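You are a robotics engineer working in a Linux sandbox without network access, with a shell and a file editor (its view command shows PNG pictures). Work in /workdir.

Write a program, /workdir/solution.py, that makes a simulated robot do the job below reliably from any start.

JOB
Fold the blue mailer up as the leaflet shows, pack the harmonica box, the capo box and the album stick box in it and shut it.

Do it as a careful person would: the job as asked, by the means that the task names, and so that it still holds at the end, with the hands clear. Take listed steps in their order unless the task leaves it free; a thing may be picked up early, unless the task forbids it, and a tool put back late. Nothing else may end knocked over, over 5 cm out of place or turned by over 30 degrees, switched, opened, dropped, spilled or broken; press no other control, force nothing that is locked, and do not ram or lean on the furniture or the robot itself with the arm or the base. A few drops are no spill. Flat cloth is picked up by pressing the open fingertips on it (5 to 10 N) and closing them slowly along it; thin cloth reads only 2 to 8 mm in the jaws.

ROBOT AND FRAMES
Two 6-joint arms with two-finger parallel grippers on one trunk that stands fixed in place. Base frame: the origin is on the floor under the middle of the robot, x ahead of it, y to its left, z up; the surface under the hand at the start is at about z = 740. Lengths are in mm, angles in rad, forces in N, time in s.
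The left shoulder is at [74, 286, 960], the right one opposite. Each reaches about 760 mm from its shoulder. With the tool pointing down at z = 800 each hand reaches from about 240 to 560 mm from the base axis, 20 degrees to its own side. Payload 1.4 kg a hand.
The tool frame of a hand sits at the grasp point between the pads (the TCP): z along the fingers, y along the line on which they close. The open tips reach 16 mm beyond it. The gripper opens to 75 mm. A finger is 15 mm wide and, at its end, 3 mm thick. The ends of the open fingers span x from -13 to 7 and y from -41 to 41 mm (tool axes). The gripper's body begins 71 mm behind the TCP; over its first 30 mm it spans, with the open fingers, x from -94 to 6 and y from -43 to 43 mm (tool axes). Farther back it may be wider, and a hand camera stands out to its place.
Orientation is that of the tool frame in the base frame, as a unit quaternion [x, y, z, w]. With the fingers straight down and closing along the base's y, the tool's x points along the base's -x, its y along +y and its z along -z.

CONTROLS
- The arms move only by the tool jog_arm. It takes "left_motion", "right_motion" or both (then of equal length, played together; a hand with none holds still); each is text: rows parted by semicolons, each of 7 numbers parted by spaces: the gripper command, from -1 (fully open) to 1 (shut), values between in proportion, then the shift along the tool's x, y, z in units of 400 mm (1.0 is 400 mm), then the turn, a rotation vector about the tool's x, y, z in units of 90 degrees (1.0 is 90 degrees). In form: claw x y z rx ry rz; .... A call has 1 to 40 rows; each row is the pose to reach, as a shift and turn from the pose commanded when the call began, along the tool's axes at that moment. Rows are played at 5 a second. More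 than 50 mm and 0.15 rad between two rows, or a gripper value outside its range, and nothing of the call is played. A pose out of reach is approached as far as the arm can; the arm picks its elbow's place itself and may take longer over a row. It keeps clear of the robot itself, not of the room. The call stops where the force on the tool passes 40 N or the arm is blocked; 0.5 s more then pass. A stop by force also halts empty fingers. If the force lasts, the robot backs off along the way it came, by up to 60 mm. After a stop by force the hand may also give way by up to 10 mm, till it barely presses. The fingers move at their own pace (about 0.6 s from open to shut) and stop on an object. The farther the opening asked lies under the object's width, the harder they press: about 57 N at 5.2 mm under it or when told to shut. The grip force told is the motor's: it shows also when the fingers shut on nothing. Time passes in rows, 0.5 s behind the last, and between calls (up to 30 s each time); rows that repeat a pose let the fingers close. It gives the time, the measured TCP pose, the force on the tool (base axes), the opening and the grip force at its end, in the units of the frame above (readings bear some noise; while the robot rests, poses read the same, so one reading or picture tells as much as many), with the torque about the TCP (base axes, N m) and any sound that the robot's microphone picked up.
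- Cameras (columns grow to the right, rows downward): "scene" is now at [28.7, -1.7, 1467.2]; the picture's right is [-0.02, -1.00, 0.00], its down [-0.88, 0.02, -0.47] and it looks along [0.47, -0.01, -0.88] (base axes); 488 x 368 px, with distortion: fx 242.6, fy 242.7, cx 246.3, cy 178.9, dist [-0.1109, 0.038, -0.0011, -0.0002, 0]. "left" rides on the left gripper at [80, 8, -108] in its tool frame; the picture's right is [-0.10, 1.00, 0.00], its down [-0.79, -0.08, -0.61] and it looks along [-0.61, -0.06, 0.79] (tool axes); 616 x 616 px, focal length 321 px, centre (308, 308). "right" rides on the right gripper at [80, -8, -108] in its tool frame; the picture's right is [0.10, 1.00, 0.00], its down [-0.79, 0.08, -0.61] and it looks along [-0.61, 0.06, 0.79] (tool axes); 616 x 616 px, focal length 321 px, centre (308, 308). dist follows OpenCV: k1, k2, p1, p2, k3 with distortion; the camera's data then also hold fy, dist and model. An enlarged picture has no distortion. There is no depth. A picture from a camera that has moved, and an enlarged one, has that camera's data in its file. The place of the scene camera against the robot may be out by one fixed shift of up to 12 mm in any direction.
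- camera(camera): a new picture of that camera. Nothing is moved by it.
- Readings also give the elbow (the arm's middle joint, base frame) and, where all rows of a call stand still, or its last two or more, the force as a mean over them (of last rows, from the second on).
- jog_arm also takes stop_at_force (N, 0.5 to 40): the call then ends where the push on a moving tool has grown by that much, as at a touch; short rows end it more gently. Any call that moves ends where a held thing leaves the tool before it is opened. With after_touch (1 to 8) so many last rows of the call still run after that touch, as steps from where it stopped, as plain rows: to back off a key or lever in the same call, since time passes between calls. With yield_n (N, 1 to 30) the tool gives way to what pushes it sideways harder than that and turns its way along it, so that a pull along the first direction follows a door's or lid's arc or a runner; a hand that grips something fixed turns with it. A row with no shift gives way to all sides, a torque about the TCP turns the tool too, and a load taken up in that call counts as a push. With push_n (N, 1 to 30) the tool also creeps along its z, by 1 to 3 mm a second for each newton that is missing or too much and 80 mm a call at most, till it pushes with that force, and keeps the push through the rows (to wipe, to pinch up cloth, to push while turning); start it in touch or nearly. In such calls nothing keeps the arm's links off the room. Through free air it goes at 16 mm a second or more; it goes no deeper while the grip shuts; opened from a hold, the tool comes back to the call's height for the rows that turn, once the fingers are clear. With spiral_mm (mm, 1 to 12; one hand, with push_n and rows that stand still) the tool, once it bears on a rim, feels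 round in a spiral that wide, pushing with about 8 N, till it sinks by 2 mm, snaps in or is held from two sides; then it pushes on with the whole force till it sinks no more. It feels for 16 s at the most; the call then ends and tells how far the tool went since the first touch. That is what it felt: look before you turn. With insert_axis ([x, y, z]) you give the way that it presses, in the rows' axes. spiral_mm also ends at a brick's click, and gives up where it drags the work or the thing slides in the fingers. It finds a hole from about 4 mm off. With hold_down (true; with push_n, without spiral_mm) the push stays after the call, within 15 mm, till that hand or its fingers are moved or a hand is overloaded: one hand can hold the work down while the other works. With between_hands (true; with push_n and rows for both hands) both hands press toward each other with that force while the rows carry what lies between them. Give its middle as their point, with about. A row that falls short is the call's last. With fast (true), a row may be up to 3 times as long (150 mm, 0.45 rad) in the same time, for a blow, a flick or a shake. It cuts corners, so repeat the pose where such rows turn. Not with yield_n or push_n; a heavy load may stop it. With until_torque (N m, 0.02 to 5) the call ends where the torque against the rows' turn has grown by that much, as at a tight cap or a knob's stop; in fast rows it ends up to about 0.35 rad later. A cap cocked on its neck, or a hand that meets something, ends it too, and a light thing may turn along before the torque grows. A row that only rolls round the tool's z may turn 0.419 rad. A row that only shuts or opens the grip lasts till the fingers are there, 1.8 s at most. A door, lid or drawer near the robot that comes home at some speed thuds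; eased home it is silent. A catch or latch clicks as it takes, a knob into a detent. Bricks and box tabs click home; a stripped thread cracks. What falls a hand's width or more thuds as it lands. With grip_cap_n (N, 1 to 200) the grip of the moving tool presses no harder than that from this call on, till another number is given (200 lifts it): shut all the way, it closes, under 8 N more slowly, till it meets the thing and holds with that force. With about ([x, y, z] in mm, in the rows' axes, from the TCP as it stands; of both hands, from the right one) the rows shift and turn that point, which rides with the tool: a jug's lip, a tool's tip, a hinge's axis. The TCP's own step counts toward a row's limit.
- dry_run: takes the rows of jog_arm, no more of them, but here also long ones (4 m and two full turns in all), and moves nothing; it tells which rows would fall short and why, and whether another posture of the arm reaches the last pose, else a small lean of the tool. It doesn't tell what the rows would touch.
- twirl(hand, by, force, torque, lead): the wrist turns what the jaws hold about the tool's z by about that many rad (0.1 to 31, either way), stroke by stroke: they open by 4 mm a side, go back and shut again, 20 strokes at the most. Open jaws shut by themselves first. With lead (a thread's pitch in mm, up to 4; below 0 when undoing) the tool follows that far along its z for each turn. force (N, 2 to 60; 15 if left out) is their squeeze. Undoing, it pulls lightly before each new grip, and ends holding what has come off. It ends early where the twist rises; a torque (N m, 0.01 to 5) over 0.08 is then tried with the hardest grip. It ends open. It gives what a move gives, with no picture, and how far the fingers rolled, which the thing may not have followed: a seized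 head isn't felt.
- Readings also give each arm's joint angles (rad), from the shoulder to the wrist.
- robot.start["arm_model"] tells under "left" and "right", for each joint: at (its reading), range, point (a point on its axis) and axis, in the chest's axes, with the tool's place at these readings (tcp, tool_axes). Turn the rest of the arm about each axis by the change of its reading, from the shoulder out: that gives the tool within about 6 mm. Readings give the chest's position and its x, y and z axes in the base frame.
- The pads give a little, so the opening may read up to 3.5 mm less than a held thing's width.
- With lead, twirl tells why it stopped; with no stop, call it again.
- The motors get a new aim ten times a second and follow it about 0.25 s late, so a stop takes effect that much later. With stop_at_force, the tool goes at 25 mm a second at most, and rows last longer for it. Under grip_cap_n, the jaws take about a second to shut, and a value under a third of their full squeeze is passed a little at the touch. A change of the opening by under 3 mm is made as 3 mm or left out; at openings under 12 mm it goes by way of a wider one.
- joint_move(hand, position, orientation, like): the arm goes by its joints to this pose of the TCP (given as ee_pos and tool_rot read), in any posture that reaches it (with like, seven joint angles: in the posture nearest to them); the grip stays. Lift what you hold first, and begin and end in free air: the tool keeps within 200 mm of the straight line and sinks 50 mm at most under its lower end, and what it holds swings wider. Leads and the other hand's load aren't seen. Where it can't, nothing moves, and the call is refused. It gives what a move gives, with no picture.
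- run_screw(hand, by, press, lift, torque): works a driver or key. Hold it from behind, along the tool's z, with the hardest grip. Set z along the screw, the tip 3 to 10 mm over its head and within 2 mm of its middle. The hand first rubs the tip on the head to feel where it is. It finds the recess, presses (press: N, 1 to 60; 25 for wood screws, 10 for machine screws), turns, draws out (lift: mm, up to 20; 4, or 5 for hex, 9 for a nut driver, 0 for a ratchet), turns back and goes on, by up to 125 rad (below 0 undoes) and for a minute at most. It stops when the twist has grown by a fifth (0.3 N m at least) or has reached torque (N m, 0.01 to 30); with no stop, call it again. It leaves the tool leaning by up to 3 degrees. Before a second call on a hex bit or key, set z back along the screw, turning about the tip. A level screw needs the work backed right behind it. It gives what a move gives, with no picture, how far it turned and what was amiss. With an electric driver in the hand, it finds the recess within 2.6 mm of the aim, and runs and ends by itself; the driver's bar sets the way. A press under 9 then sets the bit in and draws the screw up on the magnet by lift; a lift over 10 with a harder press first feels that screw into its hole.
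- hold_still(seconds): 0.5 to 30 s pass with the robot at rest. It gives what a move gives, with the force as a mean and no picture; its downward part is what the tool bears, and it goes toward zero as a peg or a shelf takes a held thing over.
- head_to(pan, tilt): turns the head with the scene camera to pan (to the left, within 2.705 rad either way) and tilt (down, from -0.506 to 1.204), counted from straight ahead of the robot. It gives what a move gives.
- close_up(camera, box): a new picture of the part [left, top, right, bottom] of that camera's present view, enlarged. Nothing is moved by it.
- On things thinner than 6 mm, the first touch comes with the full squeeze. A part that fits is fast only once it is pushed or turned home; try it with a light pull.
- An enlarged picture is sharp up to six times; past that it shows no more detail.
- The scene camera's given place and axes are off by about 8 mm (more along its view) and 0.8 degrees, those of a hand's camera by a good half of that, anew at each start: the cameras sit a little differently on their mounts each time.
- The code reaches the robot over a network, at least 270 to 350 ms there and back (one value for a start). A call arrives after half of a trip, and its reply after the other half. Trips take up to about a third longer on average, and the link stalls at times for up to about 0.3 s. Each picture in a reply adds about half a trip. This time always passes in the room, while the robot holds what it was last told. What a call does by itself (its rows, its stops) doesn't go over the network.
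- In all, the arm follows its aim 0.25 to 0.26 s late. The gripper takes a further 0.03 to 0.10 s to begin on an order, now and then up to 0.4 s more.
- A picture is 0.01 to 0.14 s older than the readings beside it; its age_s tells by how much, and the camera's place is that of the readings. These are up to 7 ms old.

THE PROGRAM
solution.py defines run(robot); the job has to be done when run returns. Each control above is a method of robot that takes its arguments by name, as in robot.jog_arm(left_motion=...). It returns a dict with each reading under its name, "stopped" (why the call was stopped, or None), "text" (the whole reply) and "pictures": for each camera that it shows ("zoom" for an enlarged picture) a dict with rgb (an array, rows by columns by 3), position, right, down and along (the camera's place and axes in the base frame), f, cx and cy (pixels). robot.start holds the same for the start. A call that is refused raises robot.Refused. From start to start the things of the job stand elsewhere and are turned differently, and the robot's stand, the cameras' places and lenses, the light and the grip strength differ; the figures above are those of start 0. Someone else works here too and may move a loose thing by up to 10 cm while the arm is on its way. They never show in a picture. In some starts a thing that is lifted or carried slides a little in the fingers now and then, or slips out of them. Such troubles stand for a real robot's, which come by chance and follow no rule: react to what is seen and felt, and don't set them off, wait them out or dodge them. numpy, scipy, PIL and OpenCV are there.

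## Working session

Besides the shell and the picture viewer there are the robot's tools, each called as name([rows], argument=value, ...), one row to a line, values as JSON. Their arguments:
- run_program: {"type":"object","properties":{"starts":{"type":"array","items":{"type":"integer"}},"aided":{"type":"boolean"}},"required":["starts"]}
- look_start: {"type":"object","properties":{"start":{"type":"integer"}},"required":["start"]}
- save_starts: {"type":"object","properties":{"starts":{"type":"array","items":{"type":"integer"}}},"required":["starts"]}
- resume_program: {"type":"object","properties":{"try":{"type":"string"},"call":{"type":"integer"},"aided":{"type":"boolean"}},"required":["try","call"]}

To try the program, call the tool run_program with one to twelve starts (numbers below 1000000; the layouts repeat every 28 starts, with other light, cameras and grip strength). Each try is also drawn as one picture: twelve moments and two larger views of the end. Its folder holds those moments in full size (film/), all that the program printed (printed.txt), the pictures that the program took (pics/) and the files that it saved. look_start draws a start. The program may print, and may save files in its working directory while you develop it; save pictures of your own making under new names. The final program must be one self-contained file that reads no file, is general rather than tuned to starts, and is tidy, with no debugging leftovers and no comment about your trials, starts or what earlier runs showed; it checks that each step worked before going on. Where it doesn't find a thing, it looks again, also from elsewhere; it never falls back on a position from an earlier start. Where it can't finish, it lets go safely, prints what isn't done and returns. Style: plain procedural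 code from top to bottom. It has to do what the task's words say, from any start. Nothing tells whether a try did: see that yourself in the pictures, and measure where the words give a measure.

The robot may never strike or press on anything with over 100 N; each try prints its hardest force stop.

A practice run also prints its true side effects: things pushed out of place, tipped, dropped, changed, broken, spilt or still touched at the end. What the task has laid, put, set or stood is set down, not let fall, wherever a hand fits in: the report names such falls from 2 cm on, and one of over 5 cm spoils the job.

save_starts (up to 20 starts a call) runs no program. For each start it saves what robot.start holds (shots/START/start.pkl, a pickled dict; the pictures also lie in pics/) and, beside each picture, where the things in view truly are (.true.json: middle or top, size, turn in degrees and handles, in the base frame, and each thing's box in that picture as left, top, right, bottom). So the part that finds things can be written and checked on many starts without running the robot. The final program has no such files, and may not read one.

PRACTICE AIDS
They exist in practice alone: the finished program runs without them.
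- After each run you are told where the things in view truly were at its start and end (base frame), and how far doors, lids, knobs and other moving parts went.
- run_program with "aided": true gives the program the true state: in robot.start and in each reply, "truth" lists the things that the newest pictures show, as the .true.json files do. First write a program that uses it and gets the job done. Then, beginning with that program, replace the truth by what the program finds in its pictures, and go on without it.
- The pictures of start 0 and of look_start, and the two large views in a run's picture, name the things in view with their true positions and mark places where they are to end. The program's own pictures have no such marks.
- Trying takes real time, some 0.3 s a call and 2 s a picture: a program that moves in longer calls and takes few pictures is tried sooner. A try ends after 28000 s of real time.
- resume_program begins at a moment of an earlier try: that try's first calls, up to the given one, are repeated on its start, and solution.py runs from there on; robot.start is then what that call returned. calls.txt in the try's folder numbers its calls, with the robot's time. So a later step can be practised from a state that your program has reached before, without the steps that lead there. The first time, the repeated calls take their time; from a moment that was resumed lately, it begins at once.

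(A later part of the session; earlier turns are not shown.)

```bash
cd /workdir && cp -r src old/src066
python3 tmp/sum.py 066 | cut -c1-520
```

```text
start3 fl S f fr S fl S S LB CS c CS c CS c RB CS c RF h c el el h c er er c rb miss3 rs ROLL c ROLL ROLL h fw rs ROLL u h c s pick put u s pick put u s pick put u h c W h c W c FL LID see 87
start4 fl S q2.7 S f fl fr LB CS c CS c CS c RB CS c RF h c el el h c er er rb rs ROLL h c fw rs ROLL u s pick put u h c s pick put u s pick put u h c W h c W c FL LID see 91
start5 fl fl fl S fr S f S LB CS c RB CS c RF h c el el h c er er rb rs ROLL h c fw rs ROLL u s pick put u h c s pick put u s pick put u h c W h c W c FL LID see 87
start6 S S f fl fl fr LB CS c RB RF h c el el h c er er rb rs ROLL h c fw rs ROLL u s pick put u h c s pick put u s pick put u h c W h c W c FL LID see 59 LID see 59 LID see 59 LID see 59 [[971] TROUBLE the lid does not stay shut experiment] h q5.0 q11.3 [[1010] TROUBLE the front wall could not be gripped shut]
start7 S f f f fl fl S fr LB CS c RB RF h c el el h c er er c rb rs ROLL h c fw rs ROLL !42N@561 u s pick put u h c s pick put u s pick put u h c W h c W c FL LID see 91
start9 S f !meet@67 fl fl fl fl fr LB CS c RB RF h c el el h c er er rb rs ROLL h c fw rs ROLL u s pick put u h c s pick put u s pick put u h c W h c W c FL LID see 91
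start10 fl S f fl fr LB CS c RB CS c RF h c el el h c er er rb rs ROLL h c fw rs ROLL u s pick put u h c s pick put u s pick put u h c W h c W c FL LID see 91
start11 f fl fr S fl S LB CS c RB RF h c el el el h c er er c rb rs ROLL h c fw rs ROLL u s pick put u h c s pick put u s pick put u h c W h c W c FL FL LID see 91
start12 S f fl S fl fr LB CS c RB RF h c el el h c er er rb rs ROLL h c fw rs ROLL u s pick put u h c s pick put u s pick put u h c W h c W c FL LID see 59 LID see 59 LID see 59 LID see 59 [[895] TROUBLE the lid does not stay shut experiment] h q4.9 q9.6 [[939] TROUBLE the front wall could not be gripped shut]
start13 fl fr S f !meet@107 fl S LB CS c RB RF h c el c el h er c er rb rs c ROLL h c fw rs ROLL u s pick put u h c s pick put u s pick put u h c W h c W c FL LID see 91
start14 fl miss8 fr S S f S q5.8 S fl S S LB CS c RB CS c RF h c el el h c er er rb rs ROLL h c fw rs ROLL u s pick put u h c s pick put u s pick put u h c W h c W c FL LID see 91
start25 !blk@9 !blk@10 !blk@13 !blk@14 fl fr S !blk@80 !blk@89 f S !blk@111 !meet@122 !blk@125 q12.2 S !blk@131 !blk@135 !blk@141 fl S !meet@159 !meet@162 !meet@165 !meet@168 !meet@171 !blk@174 q22.3 S !meet@179 !meet@182 !meet@185 !meet@188 !meet@191 !blk@194 q22.1 S !meet@199 !meet@202 !meet@205 !meet@208 !meet@211 !blk@214 q22.2 LB [[217] TROUBLE a place is out of the left hand's reach g] S !meet@221 !meet@225 !meet@228 !meet@231 !meet@234 !blk@237 q22.3 S !meet@242 !meet@245 !meet@248 !meet@251 !meet@254 !blk@2
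```

```bash
cd /workdir && for s in 5 12 10; do echo "## $s"; grep -m1 -B1 -A1 "== shut_lid" runs/066_start$s/out.txt | cut -c1-120; a=$(grep -m1 "== shut_lid" runs/066_start$s/out.txt | sed 's/\[\([0-9]*\)\].*/\1/'); python3 tl.py 066_start$s $((a+4)) $((a+24)) lr 066_start$s wings | cut -c1-135; done
```

```text
## 5
[847] look q=0.0 (422,278,6) err [ 2.   1.1 -0.9] lid=2+5 flap=55-2 lw=93-1 rw=94-2
[847] == shut_lid left t=1882
[872]   end shut_lid    l=81 lbe=90 lfe=90 liw=91 llw=93 low=90 lwt=89 tf=98 | off [ 1 -8  1] tilt 0
851 off [ 1 -2  1] | l (0 67 214.5) (-1 17 210.4) op50 lack(0 1 -2) F(-0 2 2) flap=65
852 off [ 1 -2  1] | l (0 60 197.2) (-1 10 193.6) op50 lack(-0 4 0) F(0 2 2) lid=4 flap=85
853 off [ 1 -2  1] | l (0 48 184.2) (-1 -2 179.9) op50 lack(-0 0 -1) F(-1 1 3) lid=9 flap=95
854 off [ 1 -2  1] | l (-0 38 170.4) (-1 -9 165.5) op47 lack(-0 -5 -3) F(-1 1 4) lid=15 flap=106
855 off [ 1 -2  1] | l (-1 29 155.1) (-1 -18 150.2) op47 lack(0 -5 -3) F(-1 1 4) lid=21 flap=114
856 off [ 1 -2  1] | l (-1 29 144.6) (-2 -18 136.2) op48 lack(1 -9 -5) F(0 1 5) lid=23 flap=125
857 off [ 1 -2  1] | l (-1 23 137.8) (-1 -23 126.2) op48 lack(0 -8 -7) F(-0 0 4) lid=29 flap=126
858 off [ 1 -2  1] | l (-2 17 129.1) (-2 -28 114.4) op48 lack(1 -7 -5) F(-0 1 6) lid=36
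859 off [ 1 -2  0] | l (-1 10 121.2) (-1 -35 103.2) op49 lack(0 -4 -4) F(-1 -0 6) lid=46
860 off [ 1 -2  0] | l (-2 7 112.5) (-2 -43 91.9) op54 lack(1 -0 -1) F(-0 -1 6) lid=54 flap=120
861 off [ 1 -2  0] | l (-1 3 107.2) (-1 -46 84.8) op54 lack(0 -0 -2) F(-1 -1 6) lid=61 flap=117
862 off [ 2 -5  1] | l (-1 9 106.8) (-3 -63 98.5) op73 lack(-0 -8 1) F(0 0 2) lid=58 flap=107
863 off [ 1 -7  1] | l (-0 8 102.3) (-1 -65 100.2) op73 lack(-1 -8 -1) F(-0 -1 4) lid=63
864 off [ 1 -7  1] | l (-1 4 92.6) (-2 -69 90.8) op73 lack(-0 -6 1) F(-0 1 4) lid=74 flap=102
865 off [ 1 -7  1] | l (-1 2 86.5) (-2 -71 85.3) op73 lack(-0 -6 1) F(1 2 5) lid=80 flap=98
866 off [ 1 -7  1] | l (-1 2 85.3) (-2 -71 83.5) op72 lack(-1 -7 -4) F(-1 1 12) 
867 off [ 1 -7  1] | l (-1 2 85.3) (-3 -71 83.5) op72 lack(-0 -7 -7) F(-1 0 13) 
868 off [ 1 -7  1] | l (0 2 85.0) (-1 -70 83.0) op72 lack(-1 -7 -9) F(-2 -0 17) 
869 off [ 1 -7  1] | l (1 1 84.4) (-1 -71 82.5) op72 lack(-2 -6 -8) F(-1 -1 16) 
870 off [ 1 -8  1] | l (-0 -1 95.5) (-2 -73 95.4) op72 lack(-1 -1 -2) F(0 0 -1) 
871 off [ 1 -8  1] | l (1 6 188.6) (-1 -66 185.9) op72 lack(-2 -8 -4) F(0 -0 -1) 
## 12
[765] look q=0.1 (412,277,5) err [ 2.2  2.1 -0.4] lid=2+5 flap=55-2 lw=94-1 rw=94-1
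[765] == shut_lid left t=1628
[792]   end shut_lid    l=54 lbe=90 lfe=90 liw=89 llw=94 low=90 lwt=90 tf=63 | off [ 3 -9  0] tilt 0
769 off [ 2 -2  0] | l (-2 72 226.9) (-2 22 222.8) op50 lack(1 3 -0) F(0 2 0) 
770 off [ 2 -2  0] | l (-2 75 219.7) (-3 25 216.1) op50 lack(1 -0 7) F(0 -2 -0) 
771 off [ 2 -2  0] | l (-1 69 215.2) (-1 19 210.6) op50 lack(-1 -0 -2) F(-1 2 1) lid=4 flap=61
772 off [ 2 -2  0] | l (-1 62 197.8) (-1 12 194.1) op50 lack(-1 2 -0) F(-1 1 4) flap=83
773 off [ 2 -2  0] | l (-1 48 184.6) (-1 -2 180.4) op50 lack(-0 0 -1) F(-1 2 4) lid=10 flap=93
774 off [ 2 -2  0] | l (-2 35 170.2) (-2 -12 165.7) op47 lack(-0 -1 -3) F(-1 0 5) lid=18 flap=103
775 off [ 2 -2  0] | l (-1 31 154.6) (-2 -16 149.4) op47 lack(-0 -6 -3) F(0 0 3) flap=117
776 off [ 2 -3  0] | l (-3 31 145.2) (-3 -17 136.3) op49 lack(1 -10 -6) F(0 1 2) lid=22 flap=124
777 off [ 2 -3  0] | l (-2 27 139.5) (-3 -21 127.4) op49 lack(1 -9 -8) F(1 0 5) lid=27 flap=127
778 off [ 2 -3  0] | l (-2 19 130.0) (-3 -27 114.8) op49 lack(1 -7 -6) F(-0 2 5) lid=35
779 off [ 2 -3  0] | l (-2 12 122.4) (-3 -34 104.5) op49 lack(1 -4 -6) F(1 -0 5) lid=45
780 off [ 2 -3  0] | l (-2 10 115.6) (-3 -39 94.5) op53 lack(1 -3 -4) F(-1 -0 5) lid=50 flap=123
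781 off [ 2 -3  0] | l (-3 7 110.4) (-3 -41 87.6) op53 lack(1 -4 -5) F(-1 -1 5) lid=56
782 off [ 2 -7  0] | l (-1 11 109.6) (-2 -59 101.0) op70 lack(-1 -10 -2) F(0 0 3) lid=54 flap=100
783 off [ 3 -8  0] | l (-1 7 104.6) (-3 -63 102.0) op70 lack(-2 -8 -3) F(1 -0 4) lid=61 flap=88
784 off [ 3 -8  0] | l (-2 3 94.6) (-3 -67 92.8) op70 lack(-1 -7 -1) F(0 2 4) lid=73 flap=73
785 off [ 3 -8  0] | l (-2 1 88.5) (-3 -69 86.7) op70 lack(-1 -6 -1) F(1 2 2) lid=79
786 off [ 3 -9  0] | l (-2 1 83.8) (-3 -69 81.9) op70 lack(-1 -6 -2) F(0 1 5) lid=83 flap=67
787 off [ 3 -9  0] | l (-1 0 82.2) (-3 -69 80.3) op70 lack(-1 -5 -3) F(-1 1 7) flap=63
788 off [ 3 -9  0] | l (-2 1 82.0) (-3 -69 80.0) op70 lack(-1 -6 -6) F(1 1 9) lid=85 flap=61
789 off [ 3 -9  0] | l (-2 0 80.9) (-3 -69 79.0) op70 lack(-1 -5 -5) F(0 0 10) front=91
## 10
[795] look q=0.0 (407,243,6) err [ 1.4  1.7 -0. ] lid=-0+5 flap=56-3 lw=93+0 rw=93-1
[795] == shut_lid left t=1722
[820]   end shut_lid    fw=89 l=91 lbe=90 lfe=90 liw=90 llw=92 low=90 lwt=89 tf=88 | off [ 1 -9  0] tilt 0
799 off [ 2 -2  0] | l (-2 68 215.0) (-2 18 210.8) op50 lack(1 2 -1) F(0 2 1) flap=64
800 off [ 2 -2  0] | l (-2 58 196.5) (-2 9 192.8) op50 lack(0 4 1) F(-1 1 2) lid=5 flap=84
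801 off [ 2 -2  0] | l (-2 48 184.9) (-2 -1 180.0) op50 lack(0 -1 -1) F(-1 2 3) lid=9 flap=95
802 off [ 2 -2  0] | l (-2 37 170.9) (-2 -10 165.6) op46 lack(0 -5 -3) F(-1 2 4) lid=15 flap=106
803 off [ 2 -2  0] | l (-2 33 157.9) (-2 -14 151.5) op47 lack(0 -10 -6) F(-1 2 4) lid=17 flap=118
804 off [ 2 -2  0] | l (-1 30 144.3) (-2 -18 134.9) op48 lack(-0 -11 -5) F(-0 1 3) lid=22 flap=126
805 off [ 2 -2  0] | l (-1 23 136.3) (-1 -24 124.1) op48 lack(-0 -8 -5) F(-0 2 6) lid=29 flap=127
806 off [ 2 -2  0] | l (-1 13 126.2) (-2 -33 111.5) op48 lack(-0 -4 -2) F(-0 1 5) lid=40 flap=125
807 off [ 2 -2  0] | l (-1 3 115.4) (-2 -42 98.5) op48 lack(-0 2 1) F(-1 1 4) lid=53 flap=121
808 off [ 2 -1  0] | l (-2 -1 108.3) (-2 -51 88.3) op54 lack(0 5 2) F(0 -0 4) lid=60 flap=114
809 off [ 2 -1  0] | l (-2 -3 102.9) (-2 -53 81.3) op54 lack(-0 5 2) F(-1 -0 5) lid=66 flap=111
810 off [ 1 -5  0] | l (-1 4 106.0) (-2 -68 98.9) op72 lack(0 -4 1) F(1 -0 2) lid=61 flap=106
811 off [ 1 -6  0] | l (-1 4 101.6) (-1 -68 100.1) op72 lack(-0 -6 -0) F(1 -1 3) lid=64
812 off [ 1 -9  0] | l (-1 0 89.3) (-2 -72 88.9) op72 lack(1 -1 4) F(0 1 3) lid=78 flap=100
813 off [ 1 -9  0] | l (-1 0 85.5) (-2 -72 84.5) op72 lack(1 -2 2) F(0 1 3) lid=82 flap=97
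814 off [ 1 -9  0] | l (-1 -1 79.8) (-1 -73 79.2) op72 lack(0 -2 1) F(-1 1 4) lid=88 flap=92
815 off [ 1 -9  0] | l (-1 -1 78.4) (-1 -74 77.6) op72 lack(0 -2 -0) F(-1 1 4) 
816 off [ 1 -9  0] | l (-0 -1 76.1) (-1 -74 75.2) op72 lack(-0 -2 -1) F(-1 1 5) lid=91 flap=88
817 off [ 1 -9  0] | l (-0 -1 76.2) (-1 -73 75.2) op72 lack(-0 -2 -1) F(-1 0 6) 
818 off [ 1 -9  0] | l (-1 0 96.2) (-1 -72 95.8) op72 lack(0 -1 -3) F(0 -0 -1) 
819 off [ 1 -9  0] | l (0 9 191.1) (0 -63 187.9) op72 lack(-1 -10 -7) F(0 0 -0) 
```

```bash
cd /workdir && wc -l src/* && cat src/f_shut* 
```

```text
   378 src/a_arm.py
    50 src/ab_card.py
   319 src/b_see.py
   191 src/bb_look.py
   204 src/c_hands.py
    83 src/cc_plan.py
   383 src/d_fold.py
   192 src/e_pack.py
   143 src/f_shut.py
   226 src/g_main.py
  2169 total


# ---------------------------------------------------------------- wings, flap and lid

def on_wing(hand, angle, radius=52, newtons=0.0):
    """The shut fingertips on the outside of a wing of the lid."""
    side, name = SIDE_OF[hand], hand + " wing"
    lean = -90, -np.interp(angle, [90, 155], [55, 45]), np.interp(angle, [0, 90, 155], [18, 32, 50])
    u, v, z = folded(name, [side * (92 + radius), 192, -4], {**STATE["folds"], name: angle})
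    return at((side * u, v, z), lean, force=newtons * np.array([-sin(angle), -cos(angle), 0]), mirror=side)


def before_wing(angle, radius=48, newtons=0.0):
    """The left hand's shut fingertips on the inside of the left wing."""
    spot = folded("left wing", [-92 - radius, 198, 5], {**STATE["folds"], "left wing": angle})
    return at(spot, (-90, 55, 42), force=(0, newtons, 0))


def flatten_wing(top):
    """Push the left wing back level with the lid, out of the way of the side that rises past it."""
    start = fold("left wing")
    go_to(left=before_wing(start + 5, 125))
    move(left=[before_wing(start + 20, 95), before_wing(start + 22)])
    follow(2, left=[before_wing(angle, 48, 1) for angle in (start, (start + top) / 2, top, top)])
    call("hold_still", seconds=4)
    move(left=[before_wing(18), before_wing(18, 125)], step=20)
    park("left")
    STATE["folds"]["left wing"] = 2


def spare_for_wing(poses, hand):
    return reach_to_spare(poses, **{hand: [raised(on_wing(hand, 10, 110), 30), *(on_wing(hand, angle) for angle in (-22, 90, 155))]})


def fold_wing(hand, top):
    start = fold(hand + " wing")
    press_down(other(hand), 18)
    go_to(**{hand: raised(on_wing(hand, min(start + 10, 30), 110), 30)})
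    move(**{hand: [on_wing(hand, min(start - 15, 30), 95), on_wing(hand, start - 22, 54)]})
    settle(hand, within=2)
    angles = np.r_[np.arange(start + 5, top - 6, 16), top, top]
    follow(4, **{hand: [on_wing(hand, angle, 52, np.clip((angle - start) / 10, 0, 2.4)) for angle in angles]})
    call("hold_still", seconds=6)
    move(**{hand: [*(on_wing(hand, *stage) for stage in ((120, 52, 1), (95,), (70,), (55, 60))),
                   at((190, 0, 170), (-90, -50, 20), mirror=SIDE_OF[hand])]})
    park(hand)
    press_down(other(hand))
    STATE["folds"][hand + " wing"] = 90


def on_flap(angle, grip, u=64, radius=32, newtons=0.0, lid=0.0):
    """The right hand's jaws round the flap, from its side."""
    folds = {**STATE["folds"], "flap": angle, "lid": lid}
    return at(folded("flap", [u, 245.5 + radius, 0], folds), (0, fold("back") - 90 + lid + angle, 68), grip, force=-newtons * UP)


def spare_for_flap(poses):
    return reach_to_spare(poses, right=[on_flap(0, 40, 135, 45), on_flap(0, 40), on_flap(55, 0), on_flap(112, 0), on_flap(60, 25, 140, 55)])


def fold_flap(top):
    """Grip the flap, fold it far over while bearing down on the lid and let it spring back."""
    start, lid, rest = fold("flap"), fold("lid"), 0.66 * top - 12
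    go_to(right=on_flap(start, 40, 135, 45, 0, lid))
    settle("right", within=2)
    move(right=on_flap(start, 40, lid=lid), step=20)
    settle("right", within=2)
    if pinch("right", 200):
        for angle in np.linspace(start, top, 6):
            insist("right", on_flap(angle, 0, newtons=4, lid=-min(angle - start, 40) / 10), rest=1)
        call("hold_still", seconds=6)
        move(right=[on_flap(angle, 0, newtons=2) for angle in np.linspace(top - 10, rest, 4)])
        start, lid = rest, 0
    move(right=on_flap(start, 25, lid=lid), rest=3)
    move(right=on_flap(start, 25, 140, 55, 0, lid), step=15)
    park("right")
    STATE["folds"].update(flap=start, lid=lid)


# The way in which the flap is tucked in: lid angle, flap angle, the hand's tilt, its opening and its push.
TUCK = ((8, 80, 5, 50, 1.5), (16, 88, 5, 50, 2.5), (24, 96, 5, 47, 3), (32, 103, 5, 47, 3.5), (40, 109, 8, 49, 3.5),
        (46, 112, 12, 49, 3.5), (52, 112, 16, 49, 3.5), (58, 111, 20, 50, 3.5), (63, 108, 22, 54, 3.5), (67, 106, 24, 54, 3.5))


def astride_flap(hand, lid, flap, tilt, grip, newtons=0.0):
    """One fingertip on the flap and the other behind the lid, pushing toward the lid's hinge."""
    spot = folded("flap", [0, 287.5, -2.5], {**STATE["folds"], "lid": lid, "flap": flap})
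    return at(spot, (0, tilt, 25), grip, 1, newtons * np.array([0, 0.8 * sin(lid), -cos(0.8 * lid)]), SIDE_OF[hand])


def on_lid(hand, lid, tilt=0, grip=72, newtons=3.0):
    spot = folded("lid", [0, 206, -2.5], {**STATE["folds"], "lid": lid})
    return at(spot, (0, tilt, 25), grip, -1, newtons * np.array([0, -cos(lid), -sin(lid)]), SIDE_OF[hand])


def spare_for_lid(poses, hand):
    return reach_to_spare(poses, **{hand: [raised(astride_flap(hand, 0, 60, 5, 50), 40), astride_flap(hand, *TUCK[-1]), on_lid(hand, 93)]})


def shut_lid(hand):
    """Bend the flap on while the lid goes down, so that it enters behind the front wall, and press the lid home."""
    lid, flap = fold("lid"), fold("flap")
    if lid < 72:
        first = astride_flap(hand, lid, flap, 5, 50)
        go_to(**{hand: raised(first, 40)})
        move(**{hand: raised(first, 10)})
        settle(hand, within=1.5)
        stages = [(lid + 2, flap + 4, 5, 50, 0.5), *((max(angle, min(lid, 36)), *rest) for angle, *rest in TUCK if rest[0] > flap + 6)]
        follow(5, **{hand: [astride_flap(hand, *stage) for stage in stages]})
        move(**{hand: [on_lid(hand, 68, 15, 58), on_lid(hand, 69, 5)]}, step=5)
    else:
        go_to(**{hand: raised(on_lid(hand, lid), 50)})
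    follow(6, **{hand: [on_lid(hand, angle) for angle in (74, 80, 85, 90, 92, 94) if angle > lid - 5]})
    call("hold_still", seconds=8)
    move(**{hand: on_lid(hand, 80, newtons=0)}, step=3)
    rise(hand)
    park(hand)


def beside_box(hand):
    return at((190, 10, 120), (-90, -55, 10), mirror=SIDE_OF[hand])


def see_lid():
    """Look at the mailer from a side, where a lid that stands ajar shows, and note the lid's angle."""
    STATE["folds"].update(lid=91, flap=88)
    fit_mailer(view_of_mailer(35), {}, 12)
    hand = max(HANDS, key=lambda hand: reach_to_spare(STATE["mailer"][None], **{hand: [beside_box(hand)]})[0])
    go_to(**{hand: beside_box(hand)})
    settle(hand, within=4)
    view, start = hand_view(hand), STATE["mailer"]
    blue = blueness(view["rgb"])
    card = np.median(blue[hull_mask(view, place(CUBE * [170, 90, 50] + 40 * UP))])
    evidence = np.where(blue > card - 0.2, 1, -1) * clear_of_arms(view)

    def cover(guess):
        x, y, lid = guess
        STATE["mailer"] = start + (x, y, 0)
        STATE["folds"].update(lid=lid, flap=88 if lid > 60 else 60)
        return (paint(view) * evidence).sum() + 20 * lid

    cover(max(((x, y, lid) for x in (-4, 0, 4) for y in (-4, 0, 4) for lid in range(91, 0, -4)), key=cover))
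    park(hand)
```

```bash
cd /workdir; cat e.py; cat build.py
```

```text
NAMES=['cal','walls','lears','rears','rside','lside','packed','wings','shut']
def experiment():
    for k,(name,(_,f)) in enumerate(zip(NAMES,STEPS)):
        if k<STATE.get('stage',0): continue
        for i in range(2):
            try: f(); break
            except (Trouble,STATE['robot'].Refused) as e:
                print('TROUBLE in',name,'t=%.0f'%STATE['reading']['clock'],str(e)[:90]); say('TROUBLE',e,traceback.extract_tb(e.__traceback__)[-4:][0].name); 
                if i==1: return
                attempt(STATE['robot'],let_go)
        true_mailer(); STATE['stage']=k+1; mark(name)
    print('done')
import sys,glob,pickle,zlib,base64
src=''.join(open(f).read() for f in sorted(glob.glob('/workdir/src/*.py')))
if len(sys.argv)>1 and sys.argv[1]!='final':
    res='None'
    if len(sys.argv)>2:
        d=sorted(glob.glob(f'/workdir/runs/{sys.argv[2]}*'),key=len)[0]
        b=open(f'{d}/mark_{sys.argv[3]}.pkl','rb').read()
        res=repr(base64.b64encode(zlib.compress(b)).decode()); print('try',d.split('/')[-1],'call',pickle.loads(b)[0])
    src+=open('/workdir/dbg.py').read()+f'RESUME={res}\n'+open(sys.argv[1]).read()
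open('/workdir/solution.py','w').write(src)
compile(src,'solution.py','exec')
```

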